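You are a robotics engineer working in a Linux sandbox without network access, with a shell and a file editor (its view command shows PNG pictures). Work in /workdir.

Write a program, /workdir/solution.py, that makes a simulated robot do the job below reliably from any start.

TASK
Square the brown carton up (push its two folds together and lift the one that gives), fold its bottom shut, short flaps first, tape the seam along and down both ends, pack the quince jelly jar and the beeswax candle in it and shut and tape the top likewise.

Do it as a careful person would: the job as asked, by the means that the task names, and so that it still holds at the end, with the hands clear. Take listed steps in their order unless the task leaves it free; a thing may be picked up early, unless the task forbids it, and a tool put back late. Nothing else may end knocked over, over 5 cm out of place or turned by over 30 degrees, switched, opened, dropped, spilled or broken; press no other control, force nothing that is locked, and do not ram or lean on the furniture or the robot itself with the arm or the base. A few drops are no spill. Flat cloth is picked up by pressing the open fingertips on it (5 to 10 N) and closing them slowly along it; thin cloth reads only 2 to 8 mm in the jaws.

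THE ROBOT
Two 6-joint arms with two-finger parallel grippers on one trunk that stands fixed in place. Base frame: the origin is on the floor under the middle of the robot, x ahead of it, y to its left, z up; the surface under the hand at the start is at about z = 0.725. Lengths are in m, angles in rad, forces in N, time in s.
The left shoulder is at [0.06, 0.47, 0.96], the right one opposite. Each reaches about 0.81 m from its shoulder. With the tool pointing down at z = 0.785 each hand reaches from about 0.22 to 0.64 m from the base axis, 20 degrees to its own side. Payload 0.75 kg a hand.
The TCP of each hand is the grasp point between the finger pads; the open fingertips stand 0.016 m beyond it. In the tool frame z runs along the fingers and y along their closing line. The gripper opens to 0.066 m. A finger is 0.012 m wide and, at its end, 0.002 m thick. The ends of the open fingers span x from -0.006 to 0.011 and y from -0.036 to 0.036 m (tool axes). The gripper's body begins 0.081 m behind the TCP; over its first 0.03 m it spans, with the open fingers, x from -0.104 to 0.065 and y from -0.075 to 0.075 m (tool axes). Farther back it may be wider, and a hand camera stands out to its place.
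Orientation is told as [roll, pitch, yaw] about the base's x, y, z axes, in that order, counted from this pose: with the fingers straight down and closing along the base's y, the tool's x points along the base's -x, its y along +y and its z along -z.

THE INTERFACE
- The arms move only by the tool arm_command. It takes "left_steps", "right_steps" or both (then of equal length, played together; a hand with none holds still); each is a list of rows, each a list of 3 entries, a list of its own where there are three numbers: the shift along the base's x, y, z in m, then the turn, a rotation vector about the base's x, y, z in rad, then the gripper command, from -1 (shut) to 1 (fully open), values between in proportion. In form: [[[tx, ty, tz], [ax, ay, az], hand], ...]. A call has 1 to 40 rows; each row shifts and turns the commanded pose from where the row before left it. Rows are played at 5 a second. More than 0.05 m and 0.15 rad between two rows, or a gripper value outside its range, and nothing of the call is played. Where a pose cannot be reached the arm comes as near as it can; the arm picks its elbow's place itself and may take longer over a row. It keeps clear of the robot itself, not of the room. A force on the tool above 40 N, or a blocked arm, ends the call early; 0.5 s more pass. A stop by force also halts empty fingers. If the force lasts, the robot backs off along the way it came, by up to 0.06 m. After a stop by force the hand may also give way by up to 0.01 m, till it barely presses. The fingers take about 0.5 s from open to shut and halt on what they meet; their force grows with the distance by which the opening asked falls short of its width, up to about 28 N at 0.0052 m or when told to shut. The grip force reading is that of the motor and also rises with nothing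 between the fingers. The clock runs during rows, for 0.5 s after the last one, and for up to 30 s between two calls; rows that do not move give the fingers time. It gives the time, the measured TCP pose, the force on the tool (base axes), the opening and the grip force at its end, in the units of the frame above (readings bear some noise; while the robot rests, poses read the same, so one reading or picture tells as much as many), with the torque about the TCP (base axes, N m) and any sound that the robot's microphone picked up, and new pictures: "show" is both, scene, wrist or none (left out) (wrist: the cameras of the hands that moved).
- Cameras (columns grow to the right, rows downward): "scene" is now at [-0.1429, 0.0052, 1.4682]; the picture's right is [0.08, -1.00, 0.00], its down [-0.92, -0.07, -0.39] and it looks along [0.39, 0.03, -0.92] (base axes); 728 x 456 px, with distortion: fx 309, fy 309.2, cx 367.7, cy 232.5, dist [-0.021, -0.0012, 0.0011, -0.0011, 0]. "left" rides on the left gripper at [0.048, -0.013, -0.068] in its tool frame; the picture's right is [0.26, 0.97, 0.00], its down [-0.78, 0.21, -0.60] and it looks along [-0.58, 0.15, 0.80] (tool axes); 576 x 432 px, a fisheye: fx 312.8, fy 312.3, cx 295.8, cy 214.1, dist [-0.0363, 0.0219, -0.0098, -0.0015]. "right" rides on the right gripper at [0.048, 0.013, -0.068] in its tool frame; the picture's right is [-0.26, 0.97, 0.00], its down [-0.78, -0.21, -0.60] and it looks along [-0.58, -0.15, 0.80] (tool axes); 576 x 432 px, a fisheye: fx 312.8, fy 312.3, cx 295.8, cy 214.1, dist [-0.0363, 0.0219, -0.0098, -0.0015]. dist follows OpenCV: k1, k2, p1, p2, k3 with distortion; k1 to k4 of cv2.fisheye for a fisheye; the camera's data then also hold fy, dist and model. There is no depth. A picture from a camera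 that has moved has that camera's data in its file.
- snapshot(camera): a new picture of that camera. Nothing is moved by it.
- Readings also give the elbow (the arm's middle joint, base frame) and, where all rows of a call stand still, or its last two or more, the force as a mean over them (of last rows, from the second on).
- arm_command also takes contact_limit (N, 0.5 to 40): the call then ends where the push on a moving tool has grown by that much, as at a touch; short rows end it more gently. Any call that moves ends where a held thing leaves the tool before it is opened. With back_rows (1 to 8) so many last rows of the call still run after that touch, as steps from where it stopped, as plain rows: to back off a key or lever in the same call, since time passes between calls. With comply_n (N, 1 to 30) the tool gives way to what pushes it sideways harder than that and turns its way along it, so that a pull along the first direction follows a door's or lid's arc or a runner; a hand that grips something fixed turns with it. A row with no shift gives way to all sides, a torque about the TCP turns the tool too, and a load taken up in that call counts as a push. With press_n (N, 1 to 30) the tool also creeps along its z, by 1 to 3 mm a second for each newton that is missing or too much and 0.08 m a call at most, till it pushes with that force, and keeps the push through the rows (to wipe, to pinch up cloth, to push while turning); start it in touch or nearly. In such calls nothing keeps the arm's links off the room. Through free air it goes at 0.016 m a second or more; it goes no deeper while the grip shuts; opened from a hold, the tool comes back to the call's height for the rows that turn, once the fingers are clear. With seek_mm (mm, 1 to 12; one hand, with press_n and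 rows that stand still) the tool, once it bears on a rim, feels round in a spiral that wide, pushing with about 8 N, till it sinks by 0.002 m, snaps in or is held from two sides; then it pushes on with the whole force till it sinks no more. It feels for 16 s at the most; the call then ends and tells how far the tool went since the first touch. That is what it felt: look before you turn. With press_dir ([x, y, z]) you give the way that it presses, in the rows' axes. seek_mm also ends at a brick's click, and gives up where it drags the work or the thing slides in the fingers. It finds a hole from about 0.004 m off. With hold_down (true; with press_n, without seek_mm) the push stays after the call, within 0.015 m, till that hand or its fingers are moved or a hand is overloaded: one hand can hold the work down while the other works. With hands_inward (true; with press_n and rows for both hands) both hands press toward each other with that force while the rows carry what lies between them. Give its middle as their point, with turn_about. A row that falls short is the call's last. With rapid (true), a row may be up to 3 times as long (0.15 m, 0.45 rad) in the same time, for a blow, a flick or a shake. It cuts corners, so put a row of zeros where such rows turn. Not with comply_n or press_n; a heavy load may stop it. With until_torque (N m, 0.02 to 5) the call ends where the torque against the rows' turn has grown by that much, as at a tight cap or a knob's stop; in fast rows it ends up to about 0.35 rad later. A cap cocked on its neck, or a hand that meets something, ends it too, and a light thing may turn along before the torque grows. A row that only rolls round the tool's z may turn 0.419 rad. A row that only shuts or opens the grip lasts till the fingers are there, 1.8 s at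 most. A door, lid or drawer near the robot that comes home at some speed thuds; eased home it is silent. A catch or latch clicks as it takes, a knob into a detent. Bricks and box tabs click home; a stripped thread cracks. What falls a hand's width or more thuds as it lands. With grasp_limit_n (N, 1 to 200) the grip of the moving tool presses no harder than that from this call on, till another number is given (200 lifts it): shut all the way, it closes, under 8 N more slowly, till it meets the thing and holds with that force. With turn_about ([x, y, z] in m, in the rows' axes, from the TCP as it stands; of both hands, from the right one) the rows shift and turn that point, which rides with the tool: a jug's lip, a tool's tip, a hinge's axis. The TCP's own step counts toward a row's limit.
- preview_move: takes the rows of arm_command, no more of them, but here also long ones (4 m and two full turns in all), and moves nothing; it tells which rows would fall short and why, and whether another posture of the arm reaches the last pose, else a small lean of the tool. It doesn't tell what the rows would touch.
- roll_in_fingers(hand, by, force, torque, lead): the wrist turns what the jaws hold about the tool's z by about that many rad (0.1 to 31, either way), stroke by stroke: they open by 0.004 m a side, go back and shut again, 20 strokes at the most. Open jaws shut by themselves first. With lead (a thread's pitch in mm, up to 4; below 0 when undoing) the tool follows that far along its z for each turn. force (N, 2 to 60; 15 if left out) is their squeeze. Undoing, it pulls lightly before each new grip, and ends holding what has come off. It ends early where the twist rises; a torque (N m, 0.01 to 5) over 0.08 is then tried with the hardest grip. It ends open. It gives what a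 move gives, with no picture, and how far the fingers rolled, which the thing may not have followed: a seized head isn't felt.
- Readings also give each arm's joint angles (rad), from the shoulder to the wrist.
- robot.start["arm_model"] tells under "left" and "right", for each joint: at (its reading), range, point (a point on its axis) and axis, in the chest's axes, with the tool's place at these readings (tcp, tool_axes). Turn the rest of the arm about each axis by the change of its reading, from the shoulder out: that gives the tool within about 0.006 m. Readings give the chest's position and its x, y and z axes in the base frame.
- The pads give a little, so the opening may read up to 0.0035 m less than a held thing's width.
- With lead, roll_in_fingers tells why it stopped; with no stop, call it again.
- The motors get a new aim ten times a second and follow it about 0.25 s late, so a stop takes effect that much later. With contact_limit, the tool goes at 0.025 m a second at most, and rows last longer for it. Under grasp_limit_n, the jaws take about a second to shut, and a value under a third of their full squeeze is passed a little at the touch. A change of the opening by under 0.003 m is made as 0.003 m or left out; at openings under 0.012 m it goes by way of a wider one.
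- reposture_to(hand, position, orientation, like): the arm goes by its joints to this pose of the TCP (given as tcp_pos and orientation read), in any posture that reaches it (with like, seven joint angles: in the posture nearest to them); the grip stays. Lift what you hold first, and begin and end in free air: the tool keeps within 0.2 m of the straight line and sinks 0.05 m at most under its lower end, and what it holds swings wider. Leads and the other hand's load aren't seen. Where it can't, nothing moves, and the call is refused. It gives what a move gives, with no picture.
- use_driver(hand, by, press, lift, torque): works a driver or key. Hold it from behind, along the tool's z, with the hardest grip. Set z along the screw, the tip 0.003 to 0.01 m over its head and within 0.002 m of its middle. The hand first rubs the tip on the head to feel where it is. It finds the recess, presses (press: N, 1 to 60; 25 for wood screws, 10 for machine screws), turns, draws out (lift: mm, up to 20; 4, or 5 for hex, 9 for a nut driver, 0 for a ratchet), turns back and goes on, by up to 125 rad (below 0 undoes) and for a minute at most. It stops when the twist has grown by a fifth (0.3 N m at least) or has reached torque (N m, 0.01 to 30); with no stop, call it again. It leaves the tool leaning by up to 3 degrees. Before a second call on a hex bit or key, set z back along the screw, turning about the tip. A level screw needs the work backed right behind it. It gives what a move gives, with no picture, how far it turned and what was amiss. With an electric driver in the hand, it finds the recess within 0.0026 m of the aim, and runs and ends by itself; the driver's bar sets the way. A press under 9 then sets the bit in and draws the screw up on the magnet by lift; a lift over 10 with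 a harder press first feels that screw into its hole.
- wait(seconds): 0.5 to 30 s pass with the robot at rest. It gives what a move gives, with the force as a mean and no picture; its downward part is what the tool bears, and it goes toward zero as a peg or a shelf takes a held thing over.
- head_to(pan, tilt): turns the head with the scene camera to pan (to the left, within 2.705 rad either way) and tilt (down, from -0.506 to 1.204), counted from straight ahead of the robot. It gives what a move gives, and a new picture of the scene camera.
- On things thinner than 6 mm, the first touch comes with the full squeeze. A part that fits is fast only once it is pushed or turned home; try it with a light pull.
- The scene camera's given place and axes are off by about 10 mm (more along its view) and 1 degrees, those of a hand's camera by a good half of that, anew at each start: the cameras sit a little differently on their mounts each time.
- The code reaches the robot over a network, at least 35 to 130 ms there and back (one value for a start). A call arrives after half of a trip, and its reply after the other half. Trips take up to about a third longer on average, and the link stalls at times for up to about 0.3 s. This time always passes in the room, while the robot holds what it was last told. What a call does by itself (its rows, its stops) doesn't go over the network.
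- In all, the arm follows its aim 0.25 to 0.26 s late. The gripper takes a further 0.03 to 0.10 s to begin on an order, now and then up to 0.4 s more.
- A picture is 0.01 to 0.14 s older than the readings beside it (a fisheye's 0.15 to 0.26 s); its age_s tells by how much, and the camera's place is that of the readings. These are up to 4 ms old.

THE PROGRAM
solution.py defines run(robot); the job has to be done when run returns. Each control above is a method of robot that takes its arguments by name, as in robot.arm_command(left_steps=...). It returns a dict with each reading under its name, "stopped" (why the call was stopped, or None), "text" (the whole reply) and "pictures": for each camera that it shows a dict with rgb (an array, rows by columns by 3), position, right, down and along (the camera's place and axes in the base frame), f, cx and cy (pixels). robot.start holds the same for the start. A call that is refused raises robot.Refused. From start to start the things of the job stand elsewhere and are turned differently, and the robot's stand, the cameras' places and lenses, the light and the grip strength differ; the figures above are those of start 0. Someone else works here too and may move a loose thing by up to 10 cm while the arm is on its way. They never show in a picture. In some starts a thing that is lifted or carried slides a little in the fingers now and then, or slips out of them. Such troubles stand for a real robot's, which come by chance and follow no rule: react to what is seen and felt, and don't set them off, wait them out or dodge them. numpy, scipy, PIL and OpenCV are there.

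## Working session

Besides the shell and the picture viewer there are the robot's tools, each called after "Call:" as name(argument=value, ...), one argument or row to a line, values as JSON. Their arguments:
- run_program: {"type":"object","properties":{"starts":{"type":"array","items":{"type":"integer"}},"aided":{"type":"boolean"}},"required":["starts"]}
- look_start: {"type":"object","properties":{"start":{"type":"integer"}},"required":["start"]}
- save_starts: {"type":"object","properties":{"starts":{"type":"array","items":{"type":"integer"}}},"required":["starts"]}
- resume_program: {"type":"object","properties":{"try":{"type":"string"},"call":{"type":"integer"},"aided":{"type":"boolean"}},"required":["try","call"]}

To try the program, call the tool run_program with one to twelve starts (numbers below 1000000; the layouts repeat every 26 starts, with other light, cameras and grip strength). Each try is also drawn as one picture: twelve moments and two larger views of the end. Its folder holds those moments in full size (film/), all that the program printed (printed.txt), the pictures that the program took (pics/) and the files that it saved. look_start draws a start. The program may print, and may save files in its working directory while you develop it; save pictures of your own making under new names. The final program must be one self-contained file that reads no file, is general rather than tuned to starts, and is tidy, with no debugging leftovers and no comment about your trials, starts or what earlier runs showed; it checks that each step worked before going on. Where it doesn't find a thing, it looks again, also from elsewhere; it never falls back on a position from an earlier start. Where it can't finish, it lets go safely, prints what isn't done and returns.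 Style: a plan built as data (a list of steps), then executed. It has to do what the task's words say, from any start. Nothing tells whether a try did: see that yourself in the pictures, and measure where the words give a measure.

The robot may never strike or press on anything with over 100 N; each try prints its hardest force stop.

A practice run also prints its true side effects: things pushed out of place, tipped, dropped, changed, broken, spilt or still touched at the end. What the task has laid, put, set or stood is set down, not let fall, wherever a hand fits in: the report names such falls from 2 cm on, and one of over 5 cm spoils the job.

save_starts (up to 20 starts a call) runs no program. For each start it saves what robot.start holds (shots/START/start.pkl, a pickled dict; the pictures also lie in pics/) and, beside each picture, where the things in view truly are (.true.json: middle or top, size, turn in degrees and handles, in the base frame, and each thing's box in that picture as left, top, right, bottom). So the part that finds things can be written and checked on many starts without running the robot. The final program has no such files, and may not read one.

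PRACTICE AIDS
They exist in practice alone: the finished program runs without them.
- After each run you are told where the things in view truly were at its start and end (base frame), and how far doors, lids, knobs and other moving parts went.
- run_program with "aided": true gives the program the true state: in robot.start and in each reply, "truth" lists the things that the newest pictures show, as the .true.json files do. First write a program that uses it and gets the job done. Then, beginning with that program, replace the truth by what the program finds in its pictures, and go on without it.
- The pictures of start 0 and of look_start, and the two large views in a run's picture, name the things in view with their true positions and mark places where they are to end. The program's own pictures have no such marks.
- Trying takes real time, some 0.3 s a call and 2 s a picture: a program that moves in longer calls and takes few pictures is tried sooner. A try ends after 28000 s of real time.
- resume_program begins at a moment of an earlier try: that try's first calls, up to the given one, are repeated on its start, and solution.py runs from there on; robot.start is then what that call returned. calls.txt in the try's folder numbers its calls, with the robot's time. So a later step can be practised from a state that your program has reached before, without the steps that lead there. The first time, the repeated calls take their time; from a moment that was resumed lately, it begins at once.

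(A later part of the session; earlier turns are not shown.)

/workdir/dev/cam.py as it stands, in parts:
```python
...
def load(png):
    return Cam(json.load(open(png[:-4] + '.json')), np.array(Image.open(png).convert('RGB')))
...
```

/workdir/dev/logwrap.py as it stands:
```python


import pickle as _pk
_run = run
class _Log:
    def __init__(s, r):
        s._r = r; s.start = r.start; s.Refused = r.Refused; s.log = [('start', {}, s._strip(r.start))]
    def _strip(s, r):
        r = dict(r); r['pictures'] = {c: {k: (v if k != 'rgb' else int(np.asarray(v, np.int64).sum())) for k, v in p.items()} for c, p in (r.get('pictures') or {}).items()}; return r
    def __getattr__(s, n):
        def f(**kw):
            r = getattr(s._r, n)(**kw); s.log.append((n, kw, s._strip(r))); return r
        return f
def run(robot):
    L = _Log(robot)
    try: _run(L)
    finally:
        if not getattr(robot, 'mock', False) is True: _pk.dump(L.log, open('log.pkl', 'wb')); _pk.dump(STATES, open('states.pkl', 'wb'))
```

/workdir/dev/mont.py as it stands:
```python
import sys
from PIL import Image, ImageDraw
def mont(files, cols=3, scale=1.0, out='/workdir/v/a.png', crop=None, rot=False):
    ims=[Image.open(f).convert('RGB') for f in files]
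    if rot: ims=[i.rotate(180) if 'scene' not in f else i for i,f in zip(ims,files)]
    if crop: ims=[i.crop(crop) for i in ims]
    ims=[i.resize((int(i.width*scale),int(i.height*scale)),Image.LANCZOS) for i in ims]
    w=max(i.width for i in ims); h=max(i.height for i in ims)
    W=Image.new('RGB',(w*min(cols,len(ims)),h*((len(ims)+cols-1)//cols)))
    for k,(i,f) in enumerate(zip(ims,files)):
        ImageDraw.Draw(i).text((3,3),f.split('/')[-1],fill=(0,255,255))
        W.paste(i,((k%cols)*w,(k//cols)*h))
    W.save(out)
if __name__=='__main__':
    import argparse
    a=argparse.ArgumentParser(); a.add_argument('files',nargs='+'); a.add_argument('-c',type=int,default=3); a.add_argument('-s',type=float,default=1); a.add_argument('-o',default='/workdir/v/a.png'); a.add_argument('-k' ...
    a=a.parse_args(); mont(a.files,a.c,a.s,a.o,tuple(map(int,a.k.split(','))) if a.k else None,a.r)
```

View /workdir/runs/063_start0/film.png

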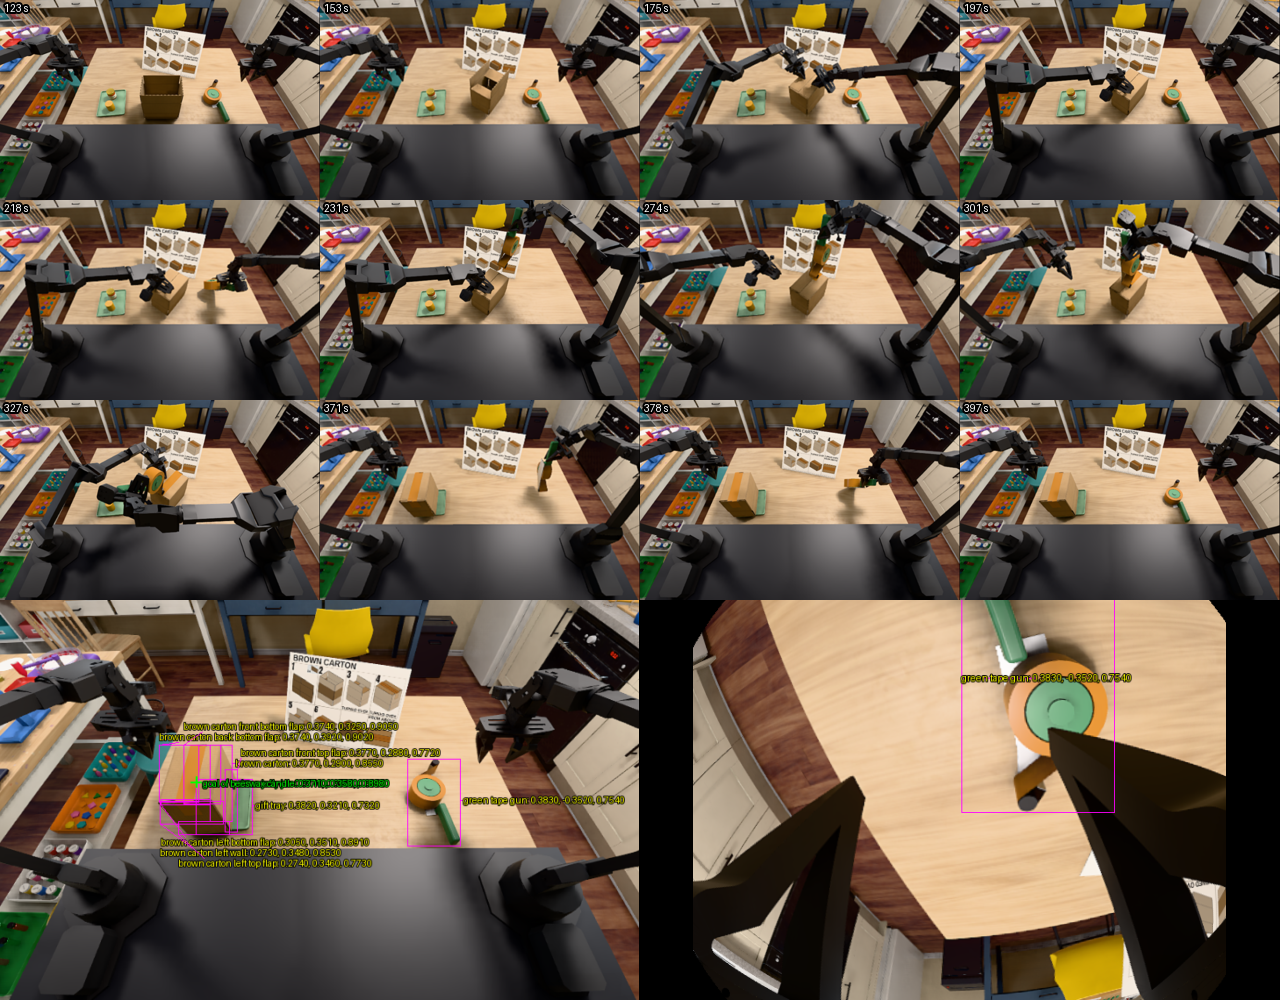

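```bash
cd /workdir; ls runs/063_start0/pics | grep png | tr '\n' ' '; python3 - <<'E'
import pickle, numpy as np
log=pickle.load(open('/workdir/runs/063_start0/log.pkl','rb'))
for i,(n,kw,r) in enumerate(log):
    if i>=106 and i<128: print(i+115,n,[k for k in kw],r.get('clock'),r.get('heard'),r.get('left_tcp_pos'),r.get('left_ft_force'),r.get('left_opening'), r.get('stopped'))
E
```

```text
143_scene.png 144_scene.png 145_scene.png 147_scene.png 157_scene.png 162_scene.png 185_scene.png 204_scene.png 230_scene.png 244_scene.png 257_scene.png 265_scene.png 277_scene.png 279_scene.png 282_scene.png 287_scene.png 221 arm_command ['right_steps'] 338.9 snap [0.4481, -0.0205, 0.911] [1.2, -0.5, 27.5] 0.0 None
222 arm_command ['right_steps'] 339.9 None [0.448, -0.0204, 0.911] [-1.9, 0.7, 21.5] 0.0 None
223 arm_command ['right_steps'] 341.5 rip [0.4479, -0.0203, 0.9111] [-1.4, 1.8, 22.4] 0.0 None
224 snapshot ['camera'] None None None None None None
225 arm_command ['right_steps'] 342.9 None [0.4479, -0.0203, 0.9111] [-2.2, 2.1, 21.6] 0.0 None
226 arm_command ['right_steps'] 343.6 None [0.4479, -0.0203, 0.9111] [-1.2, 2.4, 21.7] 0.0 None
227 arm_command ['right_steps'] 344.4 None [0.4479, -0.0203, 0.9111] [-2.8, 2.6, 21.0] 0.0 None
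228 arm_command ['right_steps'] 346.0 rip [0.4481, -0.0202, 0.911] [-0.4, 0.3, 21.5] 0.0 None
229 arm_command ['right_steps'] 346.7 snap [0.4481, -0.0201, 0.911] [-1.0, 0.8, 21.5] 0.0 None
230 arm_command ['right_steps'] 347.5 None [0.4481, -0.0201, 0.911] [-0.5, 1.3, 21.8] 0.0 None
231 arm_command ['right_steps'] 349.1 None [0.4481, -0.0201, 0.911] [-1.7, 2.4, 23.2] 0.0 None
232 snapshot ['camera'] None None None None None None
233 arm_command ['right_steps'] 350.7 None [0.4481, -0.0201, 0.911] [-2.3, 2.4, 22.0] 0.0 None
234 arm_command ['right_steps'] 352.0 None [0.4481, -0.0201, 0.911] [-1.4, 1.2, 22.4] 0.0 None
235 arm_command ['right_steps'] 354.8 None [0.4481, -0.0201, 0.911] [-1.4, 1.8, 22.6] 0.0 None
236 arm_command ['right_steps'] 357.5 None [0.4481, -0.02, 0.911] [-2.5, 2.3, 21.9] 0.0 None
237 arm_command ['left_steps'] 361.8 None [0.4791, 0.0229, 0.971] [4.4, -2.6, -2.2] 0.0 None
238 arm_command ['left_steps'] 362.5 None [0.4792, 0.0228, 0.973] [5.2, -3.3, -1.2] 0.0 None
239 arm_command ['left_steps'] 366.5 None [0.3537, 0.4172, 0.9963] [2.3, -1.0, 0.4] 0.0 None
240 arm_command ['right_steps'] 371.3 None [0.3538, 0.4179, 0.9961] [2.6, 0.9, 1.1] 0.0 None
241 arm_command ['right_steps'] 372.2 None [0.3538, 0.418, 0.9961] [2.9, 0.0, -0.1] 0.0 None
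242 arm_command ['right_steps'] 373.0 None [0.3538, 0.4179, 0.9961] [3.4, -0.3, 1.2] 0.0 None
```

```bash
cd /workdir/runs/063_start0/pics; python3 /workdir/dev/mont.py 230_scene.png 244_scene.png 265_scene.png 277_scene.png -c 2 -s 2.2 -k 170,80,500,310; python3 - <<'E'
import pickle, numpy as np
log=pickle.load(open('/workdir/runs/063_start0/log.pkl','rb'))
for i in (95,96,97,98,122,123,124):
    n,kw,r=log[i]; print(i+115,n,r.get('left_tcp_pos'),r.get('left_orientation'),r.get('left_joint angles'),r.get('left_ft_force'),r.get('left_ft_torque'))
print(log[124][2]['text'][:700])
E
```

```text
210 arm_command [0.448, -0.0204, 0.9112] [-0.812, -0.071, -0.532] [0.672, 0.969, 0.0, 0.712, 0.819, 1.346, -0.035] [3.4, -0.2, 26.4] [-0.08, 0.28, -0.23]
211 snapshot None None None None None
212 arm_command [0.448, -0.0204, 0.9111] [-0.813, -0.07, -0.531] [0.672, 0.969, 0.0, 0.712, 0.819, 1.346, -0.035] [3.1, -0.6, 26.2] [-0.09, 0.29, -0.16]
213 arm_command [0.448, -0.0204, 0.9111] [-0.813, -0.07, -0.531] [0.672, 0.969, 0.0, 0.712, 0.82, 1.346, -0.035] [2.5, 0.3, 26.5] [-0.09, 0.31, -0.15]
237 arm_command [0.4791, 0.0229, 0.971] [-0.813, -0.1, -0.494] [0.581, 0.885, 0.0, 0.674, 0.808, 1.449, -0.003] [4.4, -2.6, -2.2] [0.02, -0.04, -0.04]
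238 arm_command [0.4792, 0.0228, 0.973] [-0.813, -0.105, -0.496] [0.581, 0.881, 0.0, 0.674, 0.808, 1.449, -0.007] [5.2, -3.3, -1.2] [0.04, 0.0, -0.06]
239 arm_command [0.3537, 0.4172, 0.9963] [0.003, 0.026, 0.0] [0.176, -0.157, 0.0, 1.963, 0.002, 1.363, 0.175] [2.3, -1.0, 0.4] [-0.02, -0.07, 0.01]
clock: 366.5
left_tcp_pos: [0.3537, 0.4172, 0.9963]
left_orientation: [0.003, 0.026, 0.0]
left_ft_force: [2.3, -1.0, 0.4]
left_ft_torque: [-0.02, -0.07, 0.01]
left_opening: 0.0
left_grasp_force: 21.9
left_joint angles: [0.176, -0.157, 0.0, 1.963, 0.002, 1.363, 0.175]
left_elbow: [0.072, 0.4679, 1.2661]
right_tcp_pos: [0.2493, -0.0702, 1.1712]
right_orientation: [-0.238, -0.765, 1.093]
right_ft_force: [0.3, 2.6, -2.3]
right_ft_torque: [0.11, -0.01, -0.03]
right_opening: 0.0226
right_grasp_force: 28.1
right_joint angles: [1.293, -0.138, 0.0, 1.555, -0.433, 1.051, 0.38]
right_elbow: [0.065, -0.4531, 1.265]
left joints allow a turn about the tool's z of: [3.142, -2.793]
chest position: [-0.0001,
```

View /workdir/v/a.png

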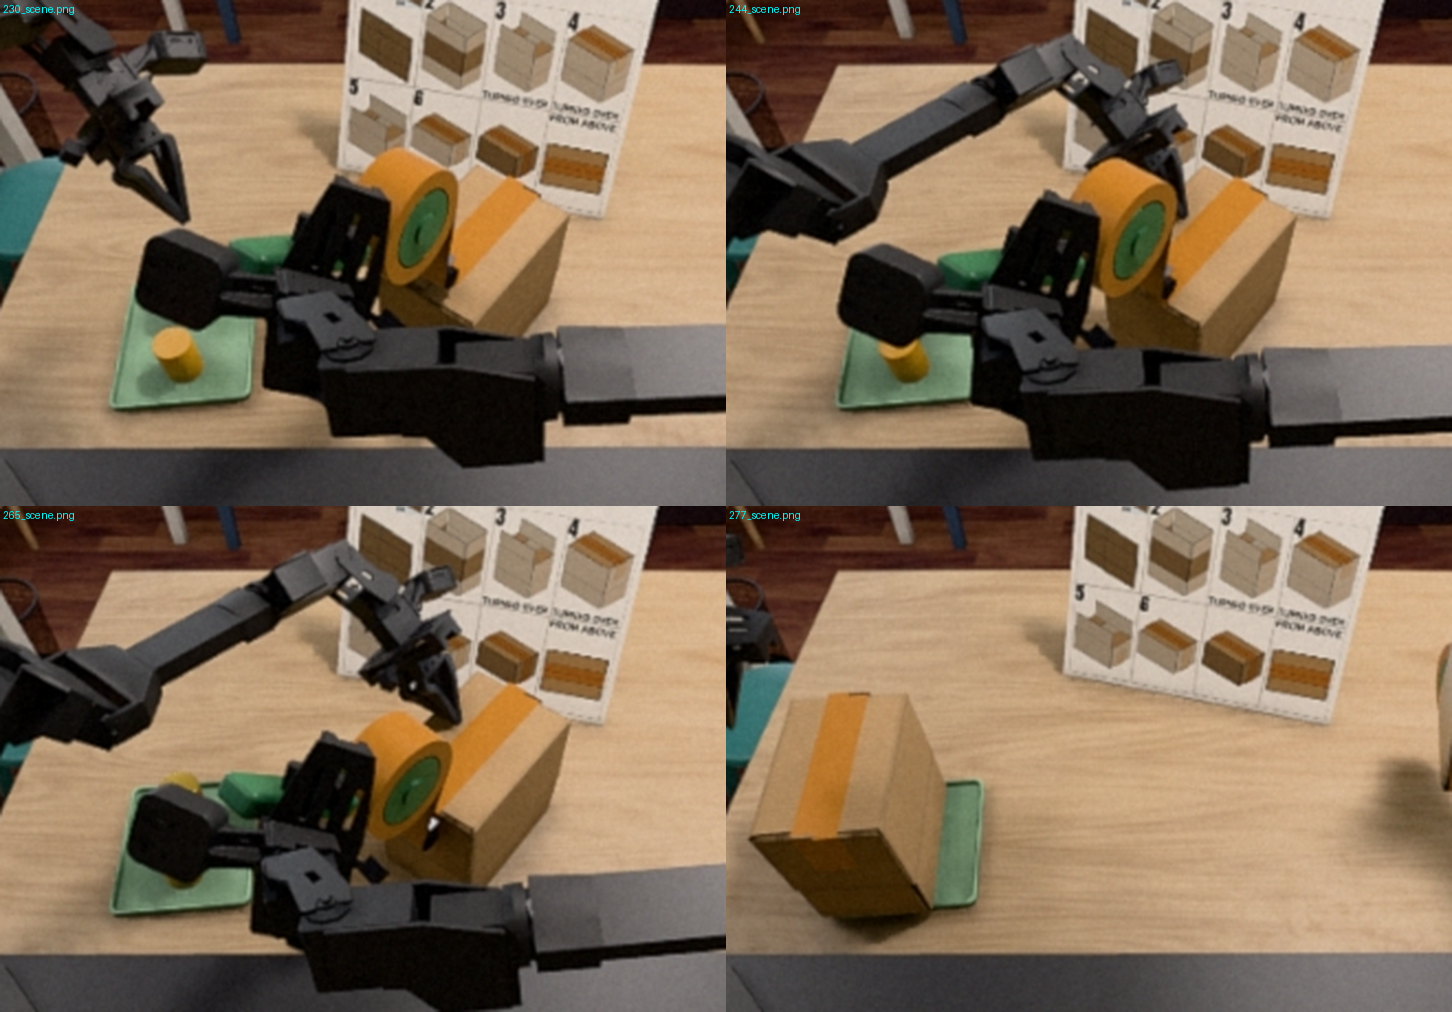

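```bash
cd /workdir/dev; ls -la; wc -l *.py; cat mk.sh; cat kin.py
```

```text
total 408
drwxr-xr-x 2 agent agent  4096 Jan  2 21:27 .
drwxr-xr-x 8 agent agent  4096 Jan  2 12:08 ..
-rw-r--r-- 1 agent agent  8331 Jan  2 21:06 arms.py
-rw-r--r-- 1 agent agent  2232 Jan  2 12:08 base0.py
-rw-r--r-- 1 agent agent  5949 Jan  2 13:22 bot.py
-rw-r--r-- 1 agent agent  5281 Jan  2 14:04 box.py
-rw-r--r-- 1 agent agent  2264 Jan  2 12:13 cam.py
-rw-r--r-- 1 agent agent  3701 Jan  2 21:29 dbg.py
-rw-r--r-- 1 agent agent   967 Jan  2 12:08 e1.py
-rw-r--r-- 1 agent agent  1349 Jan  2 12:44 e10.py
-rw-r--r-- 1 agent agent   406 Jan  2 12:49 e11.py
-rw-r--r-- 1 agent agent   395 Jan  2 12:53 e12.py
-rw-r--r-- 1 agent agent   864 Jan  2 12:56 e13.py
-rw-r--r-- 1 agent agent   944 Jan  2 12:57 e14.py
-rw-r--r-- 1 agent agent  1416 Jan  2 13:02 e15.py
-rw-r--r-- 1 agent agent   299 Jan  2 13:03 e16.py
-rw-r--r-- 1 agent agent   814 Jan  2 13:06 e17.py
-rw-r--r-- 1 agent agent   493 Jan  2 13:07 e18.py
-rw-r--r-- 1 agent agent   907 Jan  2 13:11 e19.py
-rw-r--r-- 1 agent agent  1341 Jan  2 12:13 e2.py
-rw-r--r-- 1 agent agent   307 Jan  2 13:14 e20.py
-rw-r--r-- 1 agent agent   128 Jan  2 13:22 e21.py
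-rw-r--r-- 1 agent agent   630 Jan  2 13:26 e22.py
-rw-r--r-- 1 agent agent  1227 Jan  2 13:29 e23.py
-rw-r--r-- 1 agent agent  1061 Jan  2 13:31 e24.py
-rw-r--r-- 1 agent agent  1072 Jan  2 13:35 e25.py
-rw-r--r-- 1 agent agent   554 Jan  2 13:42 e26.py
-rw-r--r-- 1 agent agent   290 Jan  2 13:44 e27.py
-rw-r--r-- 1 agent agent   557 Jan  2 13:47 e28.py
-rw-r--r-- 1 agent agent   208 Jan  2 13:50 e29.py
-rw-r--r-- 1 agent agent   579 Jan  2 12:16 e3.py
-rw-r--r-- 1 agent agent   616 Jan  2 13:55 e30.py
-rw-r--r-- 1 agent agent  1794 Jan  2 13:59 e31.py
-rw-r--r-- 1 agent agent  1553 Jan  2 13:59 e32.py
-rw-r--r-- 1 agent agent  1277 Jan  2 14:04 e33.py
-rw-r--r-- 1 agent agent   274 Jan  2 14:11 e34.py
-rw-r--r-- 1 agent agent   803 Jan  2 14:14 e35.py
-rw-r--r-- 1 agent agent   724 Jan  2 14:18 e36.py
-rw-r--r-- 1 agent agent  1559 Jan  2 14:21 e37.py
-rw-r--r-- 1 agent agent  1954 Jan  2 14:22 e38.py
-rw-r--r-- 1 agent agent   791 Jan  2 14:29 e39.py
-rw-r--r-- 1 agent agent   799 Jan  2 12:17 e4.py
-rw-r--r-- 1 agent agent   522 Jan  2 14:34 e40.py
-rw-r--r-- 1 agent agent   764 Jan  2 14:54 e41.py
-rw-r--r-- 1 agent agent  2367 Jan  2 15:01 e42.py
-rw-r--r-- 1 agent agent   545 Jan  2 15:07 e43.py
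-rw-r--r-- 1 agent agent   617 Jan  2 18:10 e44.py
-rw-r--r-- 1 agent agent  2604 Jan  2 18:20 e45.py
-rw-r--r-- 1 agent agent  1562 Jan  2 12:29 e5.py
-rw-r--r-- 1 agent agent  1341 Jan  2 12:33 e6.py
-rw-r--r-- 1 agent agent  2358 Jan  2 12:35 e7.py
-rw-r--r-- 1 agent agent   416 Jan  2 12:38 e8.py
-rw-r--r-- 1 agent agent   170 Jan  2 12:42 e9.py
-rw-r--r-- 1 agent agent  1228 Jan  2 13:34 fric.py
-rw-r--r-- 1 agent agent  2044 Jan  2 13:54 geo.py
-rw-r--r-- 1 agent agent  1936 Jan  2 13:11 gun.py
-rw-r--r-- 1 agent agent  4257 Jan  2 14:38 gun2.py
-rw-r--r-- 1 agent agent  3101 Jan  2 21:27 job1.py
-rw-r--r-- 1 agent agent  9569 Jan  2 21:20 job2.py
-rw-r--r-- 1 agent agent  4334 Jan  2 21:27 job3.py
-rw-r--r-- 1 agent agent  8693 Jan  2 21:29 job4.py
-rw-r--r-- 1 agent agent  2488 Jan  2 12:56 kin.py
-rw-r--r-- 1 agent agent   806 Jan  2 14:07 lg.py
-rw-r--r-- 1 agent agent   731 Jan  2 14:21 logwrap.py
-rw-r--r-- 1 agent agent    11 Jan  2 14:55 md.py
-rwxr-xr-x 1 agent agent   132 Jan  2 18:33 mk.sh
-rw-r--r-- 1 agent agent  4754 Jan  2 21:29 mock.py
-rw-r--r-- 1 agent agent  1737 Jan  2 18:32 model.py
-rw-r--r-- 1 agent agent  1121 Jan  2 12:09 mont.py
-rw-r--r-- 1 agent agent 13284 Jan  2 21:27 ord.py
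-rw-r--r-- 1 agent agent   343 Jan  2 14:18 order.py
-rwxr-xr-x 1 agent agent   206 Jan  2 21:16 p.sh
-rw-r--r-- 1 agent agent   168 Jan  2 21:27 r1.py
-rw-r--r-- 1 agent agent   380 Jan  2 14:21 res.py
-rw-r--r-- 1 agent agent   413 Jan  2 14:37 rips.py
-rw-r--r-- 1 agent agent   985 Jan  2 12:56 stiff.py
-rw-r--r-- 1 agent agent   813 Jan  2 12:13 t1.py
-rw-r--r-- 1 agent agent  2632 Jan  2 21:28 t10.py
-rw-r--r-- 1 agent agent  1054 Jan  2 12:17 t2.py
-rw-r--r-- 1 agent agent   992 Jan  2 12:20 t3.py
-rw-r--r-- 1 agent agent   952 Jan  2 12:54 t4.py
-rw-r--r-- 1 agent agent   771 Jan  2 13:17 t5.py
-rw-r--r-- 1 agent agent  1420 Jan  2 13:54 t6.py
-rw-r--r-- 1 agent agent   137 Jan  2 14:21 t7.py
-rw-r--r-- 1 agent agent   735 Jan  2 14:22 t8.py
-rw-r--r-- 1 agent agent   891 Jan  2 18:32 t9.py
-rw-r--r-- 1 agent agent  1363 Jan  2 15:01 tape.py
-rw-r--r-- 1 agent agent  3226 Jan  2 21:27 truth.py
   193 arms.py
    42 base0.py
   107 bot.py
    67 box.py
    37 cam.py
    59 dbg.py
    14 e1.py
    27 e10.py
     7 e11.py
     9 e12.py
    18 e13.py
    15 e14.py
    22 e15.py
     7 e16.py
    14 e17.py
     8 e18.py
    14 e19.py
    24 e2.py
     7 e20.py
     4 e21.py
     9 e22.py
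    16 e23.py
    19 e24.py
    17 e25.py
     9 e26.py
     7 e27.py
    10 e28.py
     6 e29.py
    12 e3.py
    10 e30.py
    24 e31.py
    23 e32.py
    19 e33.py
     7 e34.py
    12 e35.py
    14 e36.py
    21 e37.py
    25 e38.py
    13 e39.py
    16 e4.py
     8 e40.py
    11 e41.py
    31 e42.py
     7 e43.py
    11 e44.py
    36 e45.py
    25 e5.py
    26 e6.py
    40 e7.py
     8 e8.py
     4 e9.py
    23 fric.py
    33 geo.py
    35 gun.py
    62 gun2.py
    70 job1.py
   190 job2.py
    67 job3.py
   150 job4.py
    44 kin.py
    10 lg.py
    18 logwrap.py
     1 md.py
    75 mock.py
    43 model.py
    17 mont.py
     1 ord.py
     7 order.py
     3 r1.py
     5 res.py
     7 rips.py
    21 stiff.py
    13 t1.py
    45 t10.py
    18 t2.py
    16 t3.py
    20 t4.py
    17 t5.py
    25 t6.py
     4 t7.py
     9 t8.py
    11 t9.py
    17 tape.py
    45 truth.py
  2313 total
#!/bin/bash
cd /workdir/dev; (echo "from scipy.spatial import cKDTree"; cat kin.py arms.py dbg.py "$@" logwrap.py) > ../solution.py
import numpy as np
from scipy.spatial.transform import Rotation as Rot
R0 = np.diag([-1., 1., -1.])
X, Y, Z = np.eye(3)
rad = np.radians
def rpy2R(o): return Rot.from_euler('xyz', o).as_matrix() @ R0
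def R2rpy(R): return Rot.from_matrix(R @ R0.T).as_euler('xyz')
def rot(v): return Rot.from_rotvec(v).as_matrix()
def rvec(R): return Rot.from_matrix(R).as_rotvec()
def unit(v):
    v = np.asarray(v, float); return v / np.linalg.norm(v)
def frame(z, y):
    z = unit(z); y = np.asarray(y, float); y = unit(y - z * (y @ z)); return np.column_stack([np.cross(y, z), y, z])
SH = {'left': np.array([0.06, 0.47, 0.96]), 'right': np.array([0.06, -0.47, 0.96])}
LIM = np.array([[-3.054, 3.054], [-1.815, 1.2217], [0.035, 3.1067], [-3.054, 3.054], [-1.8326, 2.199], [-3.054, 3.054]])
def Ry(a): c, s = np.cos(a), np.sin(a); return np.array([[c, 0, s], [0, 1, 0], [-s, 0, c]])
def Rz(a): c, s = np.cos(a), np.sin(a); return np.array([[c, -s, 0], [s, c, 0], [0, 0, 1]])
def Rx(a): c, s = np.cos(a), np.sin(a); return np.array([[1, 0, 0], [0, c, -s], [0, s, c]])
def fk(h, q, full=False):
    g = 1 if h == 'right' else -1
    A = Rz(g * q[0]); B = A @ Ry(q[1]); el = SH[h] + B @ [0.06, 0, 0.3]
    C = B @ Ry(q[2]); D = C @ Rz(g * q[3]); wr = el + C @ [0, 0, 0.3]
    E = D @ Ry(q[4]); F = E @ Rz(g * q[5]); p = wr + F @ [0, 0, 0.2]
    if full: return p, F, [SH[h], SH[h], el, el, wr, wr], [g * Z, A[:, 1], A[:, 1], g * C[:, 2], D[:, 1], g * E[:, 2]]
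    return p, F
def ik(h, p, R):
    g = 1 if h == 'right' else -1
    w = np.asarray(p) - 0.2 * R[:, 2] - SH[h]
    a = np.arctan2(w[1], w[0]); r = np.hypot(w[0], w[1]); d = np.linalg.norm(w); l1 = np.hypot(.06, .3); off = np.arctan2(.06, .3)
    c = (d * d - l1 * l1 - .09) / (2 * l1 * .3)
    if abs(c) > 1: return []
    e = np.arccos(c); q2 = np.arctan2(r, w[2]) - np.arctan2(.3 * np.sin(e), l1 + .3 * np.cos(e)) - off; q3 = e + off
    M = (Rz(a) @ Ry(q2 + q3)).T @ R
    out = []
    for s in (1, -1):
        q5 = s * np.arccos(np.clip(M[2, 2], -1, 1)); q4 = np.arctan2(s * M[1, 2], s * M[0, 2]); q6 = np.arctan2(s * M[2, 1], -s * M[2, 0])
        out.append(np.array([g * a, q2, q3, g * q4, q5, g * q6]))
    return out
def margin(q): return np.min(np.minimum(q - LIM[:, 0], LIM[:, 1] - q))
def joints(L, h): return np.delete(np.array(L[h + '_joint angles']), 2)
KP = np.array([70., 250, 250, 80, 120, 15])
def jac(h, q):
    p, F, pts, axs = fk(h, q, True)
    return np.array([np.r_[np.cross(a, p - o), a] for o, a in zip(pts, axs)]).T
```

```bash
cd /workdir/dev; cat arms.py; cat model.py; cat truth.py
```

```text
HANDS = ('left', 'right')
SIDE = {'left': -1, 'right': 1}
TABLE = 0.725
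DRAG = np.array([.001, .012, .008, .003, .004, .005])
NO_FORCE = np.zeros(6)


class Trouble(Exception):
    """A step did not work."""


class Way:
    """A pose of a hand, with the wrench that it is to exert there and its grip command."""

    def __init__(self, p, R, force=(0, 0, 0), grip=None, torque=(0, 0, 0)):
        self.p, self.R, self.grip = np.array(p, float), R, grip
        self.wrench = np.r_[force, torque].astype(float)

    def moved(self, shift=0., force=(0, 0, 0), grip=None):
        return Way(self.p + shift, self.R, force, grip)

    def toward(self, other, k):
        mix = self.wrench + k * (other.wrench - self.wrench)
        R = rot(k * rvec(other.R @ self.R.T)) @ self.R
        return Way(self.p + k * (other.p - self.p), R, mix[:3], other.grip, mix[3:])

    @property
    def tip(self):
        return self.p + .016 * self.R[:, 2]


def tip_at(point, R, force=(0, 0, 0), grip=None):
    return Way(point - .016 * R[:, 2], R, force, grip)


def eased(hand, way, reach=.58):
    """The same place, with the tool leaning toward its shoulder as far as the reach demands."""
    R = way.R
    for _ in range(90):
        wrist = way.tip - .216 * R[:, 2] - SH[hand]
        if np.linalg.norm(wrist) <= reach:
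            break
        R = rot(.015 * unit(np.cross(R[:, 2], wrist))) @ R
    return Way(way.tip - .016 * R[:, 2], R, way.wrench[:3], way.grip, way.wrench[3:])


def nearest_joints(hand, way, near):
    options = [q for q in ik(hand, way.p, way.R) if margin(q) > 0]
    if not options:
        raise Trouble(f'the {hand} hand cannot reach {np.round(way.p, 3)}')
    return min(options, key=lambda q: np.abs(q - near).sum())


class Arms:
    """Moves the hands along poses, leading the soft joints by their friction and their load."""

    def __init__(self, robot):
        self.robot, self.last, self.sounds = robot, robot.start, []
        self.order, self.goal, self.q, self.lead, self.trim, self.grip, self.load = {}, {}, {}, {}, {}, {}, {}
        for h in HANDS:
            self.load[h] = None
            self.grip[h] = -1. if self.last[h + '_grasp_force'] > 5 else float(np.clip(self.opening(h) / .033 - 1, -1, 1))
            self.resync(h)

    def note(self, reply):
        if 'left_tcp_pos' in reply:
            self.last = reply
        self.sounds += str(reply.get('heard') or '').replace(',', ' ').split()
        return reply

    def at(self, h):
        return Way(self.last[h + '_tcp_pos'], rpy2R(self.last[h + '_orientation']))

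    def opening(self, h):
        return self.last[h + '_opening']

    def force(self, h):
        return np.array(self.last[h + '_ft_force'])

    def resync(self, h, order=None):
        """Starts afresh from where the hand stands."""
        at = self.at(h)
        self.order[h] = order or at
        self.goal[h], self.q[h], self.lead[h], self.trim[h] = at, joints(self.last, h), np.zeros(6), np.zeros(6)

    def absorb_trim(self, h):
        """Keeps a share of the last trim for good: it tells of an offset of the commanded pose."""
        d = .6 * self.trim[h]
        self.order[h] = Way(self.order[h].p - d[:3], rot(-d[3:]) @ self.order[h].R)
        self.trim[h] = np.zeros(6)

    def row(self, h, way):
        q = nearest_joints(h, way, self.q[h])
        if np.abs(q - self.q[h]).max() > .8:
            raise Trouble(f'the {h} wrist would have to flip at {np.round(way.p, 3)}')
        self.lead[h] = np.clip(self.lead[h] + 8 * (q - self.q[h]), -DRAG, DRAG)
        wrench = way.wrench.copy()
        if self.load[h] is not None:
            weight, centre = self.load[h]
            wrench += weight * np.r_[Z, np.cross(way.R @ centre, Z)]
        J = jac(h, q)
        d = self.trim[h] + J @ (self.lead[h] + J.T @ wrench / KP)
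        shift = clipped(way.p + d[:3] - self.order[h].p, .0495)
        turn = clipped(rvec(rot(d[3:]) @ way.R @ self.order[h].R.T), .149)
        self.order[h] = Way(self.order[h].p + shift, rot(turn) @ self.order[h].R)
        self.goal[h], self.q[h] = way, q
        if way.grip is not None:
            self.grip[h] = float(way.grip)
        return [shift.tolist(), turn.tolist(), self.grip[h]]

    def move(self, ways, step=.03, turn=.11, keep_trim=False, **options):
        """ways: for each hand a Way or a list of them. Returns why it stopped early, or None."""
        ways = {h: [self.goal[h]] + (w if isinstance(w, list) else [w]) for h, w in ways.items()}
        fine = {h: [] for h in ways}
        for legs in zip(*[zip(w, w[1:]) for w in ways.values()]):
            n = max(max(np.linalg.norm(b.p - a.p) / step, np.linalg.norm(rvec(b.R @ a.R.T)) / turn,
                        np.linalg.norm(b.wrench[:3] - a.wrench[:3]) / (400 * step)) for a, b in legs)
            n = max(1, int(np.ceil(n - 1e-6)))
            for h, (a, b) in zip(ways, legs):
                fine[h] += [a.toward(b, k / n) for k in range(1, n + 1)]
        for h in ways:
            q = self.q[h]
            for way in fine[h]:
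                q = nearest_joints(h, way, q)
            if not keep_trim:
                self.absorb_trim(h)
        count = len(fine[h])
        for i in range(0, count, 40):
            rows = {h + '_steps': [self.row(h, way) for way in fine[h][i:i + 40]] for h in ways}
            reply = self.note(self.robot.arm_command(**rows, **options))
            why = reply['stopped'] or ('out of reach' if 'out of reach' in reply['text'] else None)
            if why:
                for h in ways:
                    self.resync(h)
                return why
        return None

    def settle(self, hands, within=.002, tries=3):
        """Trims the command till the hands, in free air, stand at their goals."""
        for _ in range(tries):
            off = [h for h in hands if np.linalg.norm(self.at(h).p - self.goal[h].p) > within]
            if not off:
                return
            for h in off:
                at, goal, J = self.at(h), self.goal[h], jac(h, self.q[h])
                miss = np.r_[clipped(goal.p - at.p, .015), clipped(rvec(goal.R @ at.R.T), .06)]
                turn = np.linalg.solve(J.T @ J + 1e-4 * np.eye(6), J.T @ miss)
                back = (turn * self.lead[h] < 0) & (np.abs(turn) > .002)
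                self.lead[h] = np.where(back, .3 * self.lead[h], self.lead[h])
                self.trim[h] = self.trim[h] + .9 * miss
            self.move({h: self.goal[h] for h in off}, keep_trim=True)

    def place(self, ways, within=.002, **options):
        why = self.move(ways, **options)
        if not why:
            self.settle(ways, within)
        return why

    def travel(self, ways, **options):
        """Goes by the joints, so that the wrists turn the way that they can."""
        ends = {h: nearest_joints(h, w, np.array([0, 0, 0, 0, 9, 0])) for h, w in ways.items()}
        n = 1 + int(max(np.abs(q - self.q[h]).max() for h, q in ends.items()) / .25)
        legs = {h: [Way(*fk(h, self.q[h] + (q - self.q[h]) * k / n), grip=ways[h].grip) for k in range(1, n)] + [ways[h]]
                for h, q in ends.items()}
        return self.move(legs, **options)

    def shift(self, h, shift, **options):
        return self.move({h: self.goal[h].moved(shift)}, **options)

    def touch(self, h, depth):
        """Lowers the hand till it meets something, and tells where its fingertips were then."""
        if not self.shift(h, -depth * Z, step=.004, contact_limit=4):
            raise Trouble(f'the {h} hand felt nothing beneath it')
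        return self.at(h).tip

    def set_grip(self, grips, rows=4, **options):
        self.grip.update(grips)
        steps = {h + '_steps': [[[0, 0, 0], [0, 0, 0], float(g)]] * rows for h, g in grips.items()}
        if self.note(self.robot.arm_command(**steps, **options))['stopped']:
            for h in grips:
                self.resync(h)

    def wait(self, seconds):
        self.note(self.robot.wait(seconds=seconds))

    def reposture(self, h, way, branch):
        q = ik(h, way.p, way.R)[0 if branch > 0 else 1]
        self.note(self.robot.reposture_to(hand=h, position=way.p.tolist(), orientation=R2rpy(way.R).tolist(), like=np.insert(q, 2, 0).tolist()))
        self.resync(h, way.moved())


def clipped(v, limit):
    return v * min(1., limit / max(np.linalg.norm(v), 1e-9))


LONG, WIDE, WALL, FLAP, CARD = .2, .129, .101, .066, .0035
BOARD_X = .2
HEIGHT = {'inverted': FLAP + WALL / 2, 'upright': .002 + WALL / 2}


def heading(yaw):
    return np.array([np.cos(yaw), np.sin(yaw), 0.])


def wrapped(angle):
    return (angle + np.pi) % (2 * np.pi) - np.pi


class Carton:
    """The carton lying, inverted or upright: its middle c, the way u of its long walls, d of its short walls
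    and t of the end that is worked on. flaps: how far that end's left, right, near and far flaps are folded."""

    def __init__(self, stance, x, y, yaw, angle=np.pi / 2, flaps=(0, 0, 0, 0), taped=False):
        self.stance, self.x, self.y, self.yaw, self.angle = stance, x, y, yaw, angle
        self.flaps, self.taped = np.array(flaps, float), taped
        self.u = heading(yaw)
        if stance == 'lying':
            self.d, self.t = np.cos(angle) * self.u + np.sin(angle) * Z, np.cross(self.u, Z)
            self.c = np.array([x, y, TABLE + CARD / 2 + WIDE / 2 * np.sin(angle)])
        else:
            self.d, self.t = heading(yaw + angle), Z
            self.c = np.array([x, y, TABLE + HEIGHT[stance]])
        self.top = self.c + WALL / 2 * self.t

    def but(self, **changes):
        names = 'stance', 'x', 'y', 'yaw', 'angle', 'flaps', 'taped'
        return Carton(**{**{name: getattr(self, name) for name in names}, **changes})

    def toward(self, other, k):
        return self.but(**{n: getattr(self, n) + k * (getattr(other, n) - getattr(self, n)) for n in ('x', 'y', 'yaw', 'angle')})

    def off(self, other):
        return np.linalg.norm(self.c - other.c) + .1 * abs(self.yaw - other.yaw)

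    def fold(self, hand):
        return self.c + SIDE[hand] * (LONG / 2 * self.u + WIDE / 2 * self.d)
def rect_pts(c, size, yaw):
    A = Rz(rad(yaw)); g = np.array(np.meshgrid(np.linspace(-.5, .5, 30) * size[0], np.linspace(-.5, .5, 30) * size[1], [0])).reshape(3, -1).T
    return (np.array(c) + g @ A.T)[:, :2]
class Eyes:
    def __init__(s, arms): s.b = arms
    @property
    def mock(s): return getattr(s.b.robot._r, 'mock', 0) is True
    def begin(s): s.b.note(s.b.robot.head_to(pan=0., tilt=.95))
    def carton(s, prior, **kw):
        b = s.b
        if s.mock and prior is not None and getattr(s, 'began', 0): c = prior
        else:
            b.snap(); c0, C, th = cpose(b); u, t = C[:, 0], C[:, 1]; d = np.cos(th) * u + np.sin(th) * C[:, 2]
            if prior is None: prior = Carton('lying', 0, 0, -np.pi / 2); s.began = 1
            if u @ prior.u < 0: u = -u
            if d @ (Z if prior.stance == 'lying' else prior.d) < 0: d = -d
            end = 'top' if t @ prior.t > 0 else 'bottom'
            if abs(t @ prior.t) < .7: print('WRONG STANCE', t); raise Trouble('stance')
            g = lambda k, i: rad(b.now[f'{k} {end} flap']['now']) if f'{k} {end} flap' in b.now else prior.flaps[i]
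            sh = ('left', 'right') if C[:, 0] @ u > 0 else ('right', 'left'); lo = ('front', 'back') if C[:, 2] @ d > 0 else ('back', 'front')
            c = prior.but(x=c0[0], y=c0[1], yaw=np.arctan2(u[1], u[0]), angle=np.arccos(u @ d), flaps=[g(k, i) for i, k in enumerate(sh + lo)])
            print('   carton', c.stance, c0, 'yaw %.1f angle %.1f' % (np.degrees(c.yaw), np.degrees(c.angle)), np.degrees(c.flaps).round())
        return c
    def gun(s):
        if not s.mock: s.b.snap(say=False)
        g = s.b.T.get('green tape gun') or {'handles': [[.27, -.38, .754]], 'yaw': 0}
        A = Rz(rad(g['yaw'])); return np.array(g['handles'][0]) + A @ [.234, -.034, 0], rad(g['yaw'])
    def held_gun(s, origin, axes):
        if s.mock: return origin, axes
        b = s.b; b.snap(say=False)
        g = b.T['green tape gun']; d = unit(np.array(g['centre']) - g['handles'][0]); a = b.at('right')
        y = -a.R[:, 1]; z = unit(np.cross(d, y)); x = rot(-z * np.arcsin(.185)) @ d
        o = np.array(g['handles'][0]) + .237 * x - .0275 * np.cross(z, x) + .0055 * z; A = np.column_stack([x, np.cross(z, x), z])
        print('   gun seen', 'green tape gun' in b.now, 'off', np.round((o - origin) @ axes * 1000), np.degrees(rvec(axes.T @ A)).round(1))
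        return o, A
    def item(s, name):
        if not s.mock: s.b.snap(say=False)
        return np.array(s.b.T[name]['centre'])
    def clutter(s):
        T = s.b.T; o, yaw = s.gun(); a = np.linspace(0, 2 * np.pi, 24); ring = np.c_[np.cos(a), np.sin(a)]
        l = T.get('carton leaflet') or {'centre': [.7, 0, 0], 'size': [.42, .193], 'yaw': -90}
        leaf = rect_pts(l['centre'], l['size'], l['yaw']); tray = rect_pts(T['gift tray']['centre'], T['gift tray']['size'], T['gift tray']['yaw'])
        g = np.vstack([[-.11, .058] + .055 * ring, .012 * ring, np.linspace([-.295, .045], [-.17, .045], 10), np.linspace([-.07, .09], [-.01, .026], 8)])
        tall = np.vstack([leaf, o[:2] + g @ Rz(yaw)[:2, :2].T] + [T[n]['centre'][:2] + .025 * ring for n in ('quince jelly jar', 'beeswax candle')])
        return np.vstack([tall, tray]), tall
```

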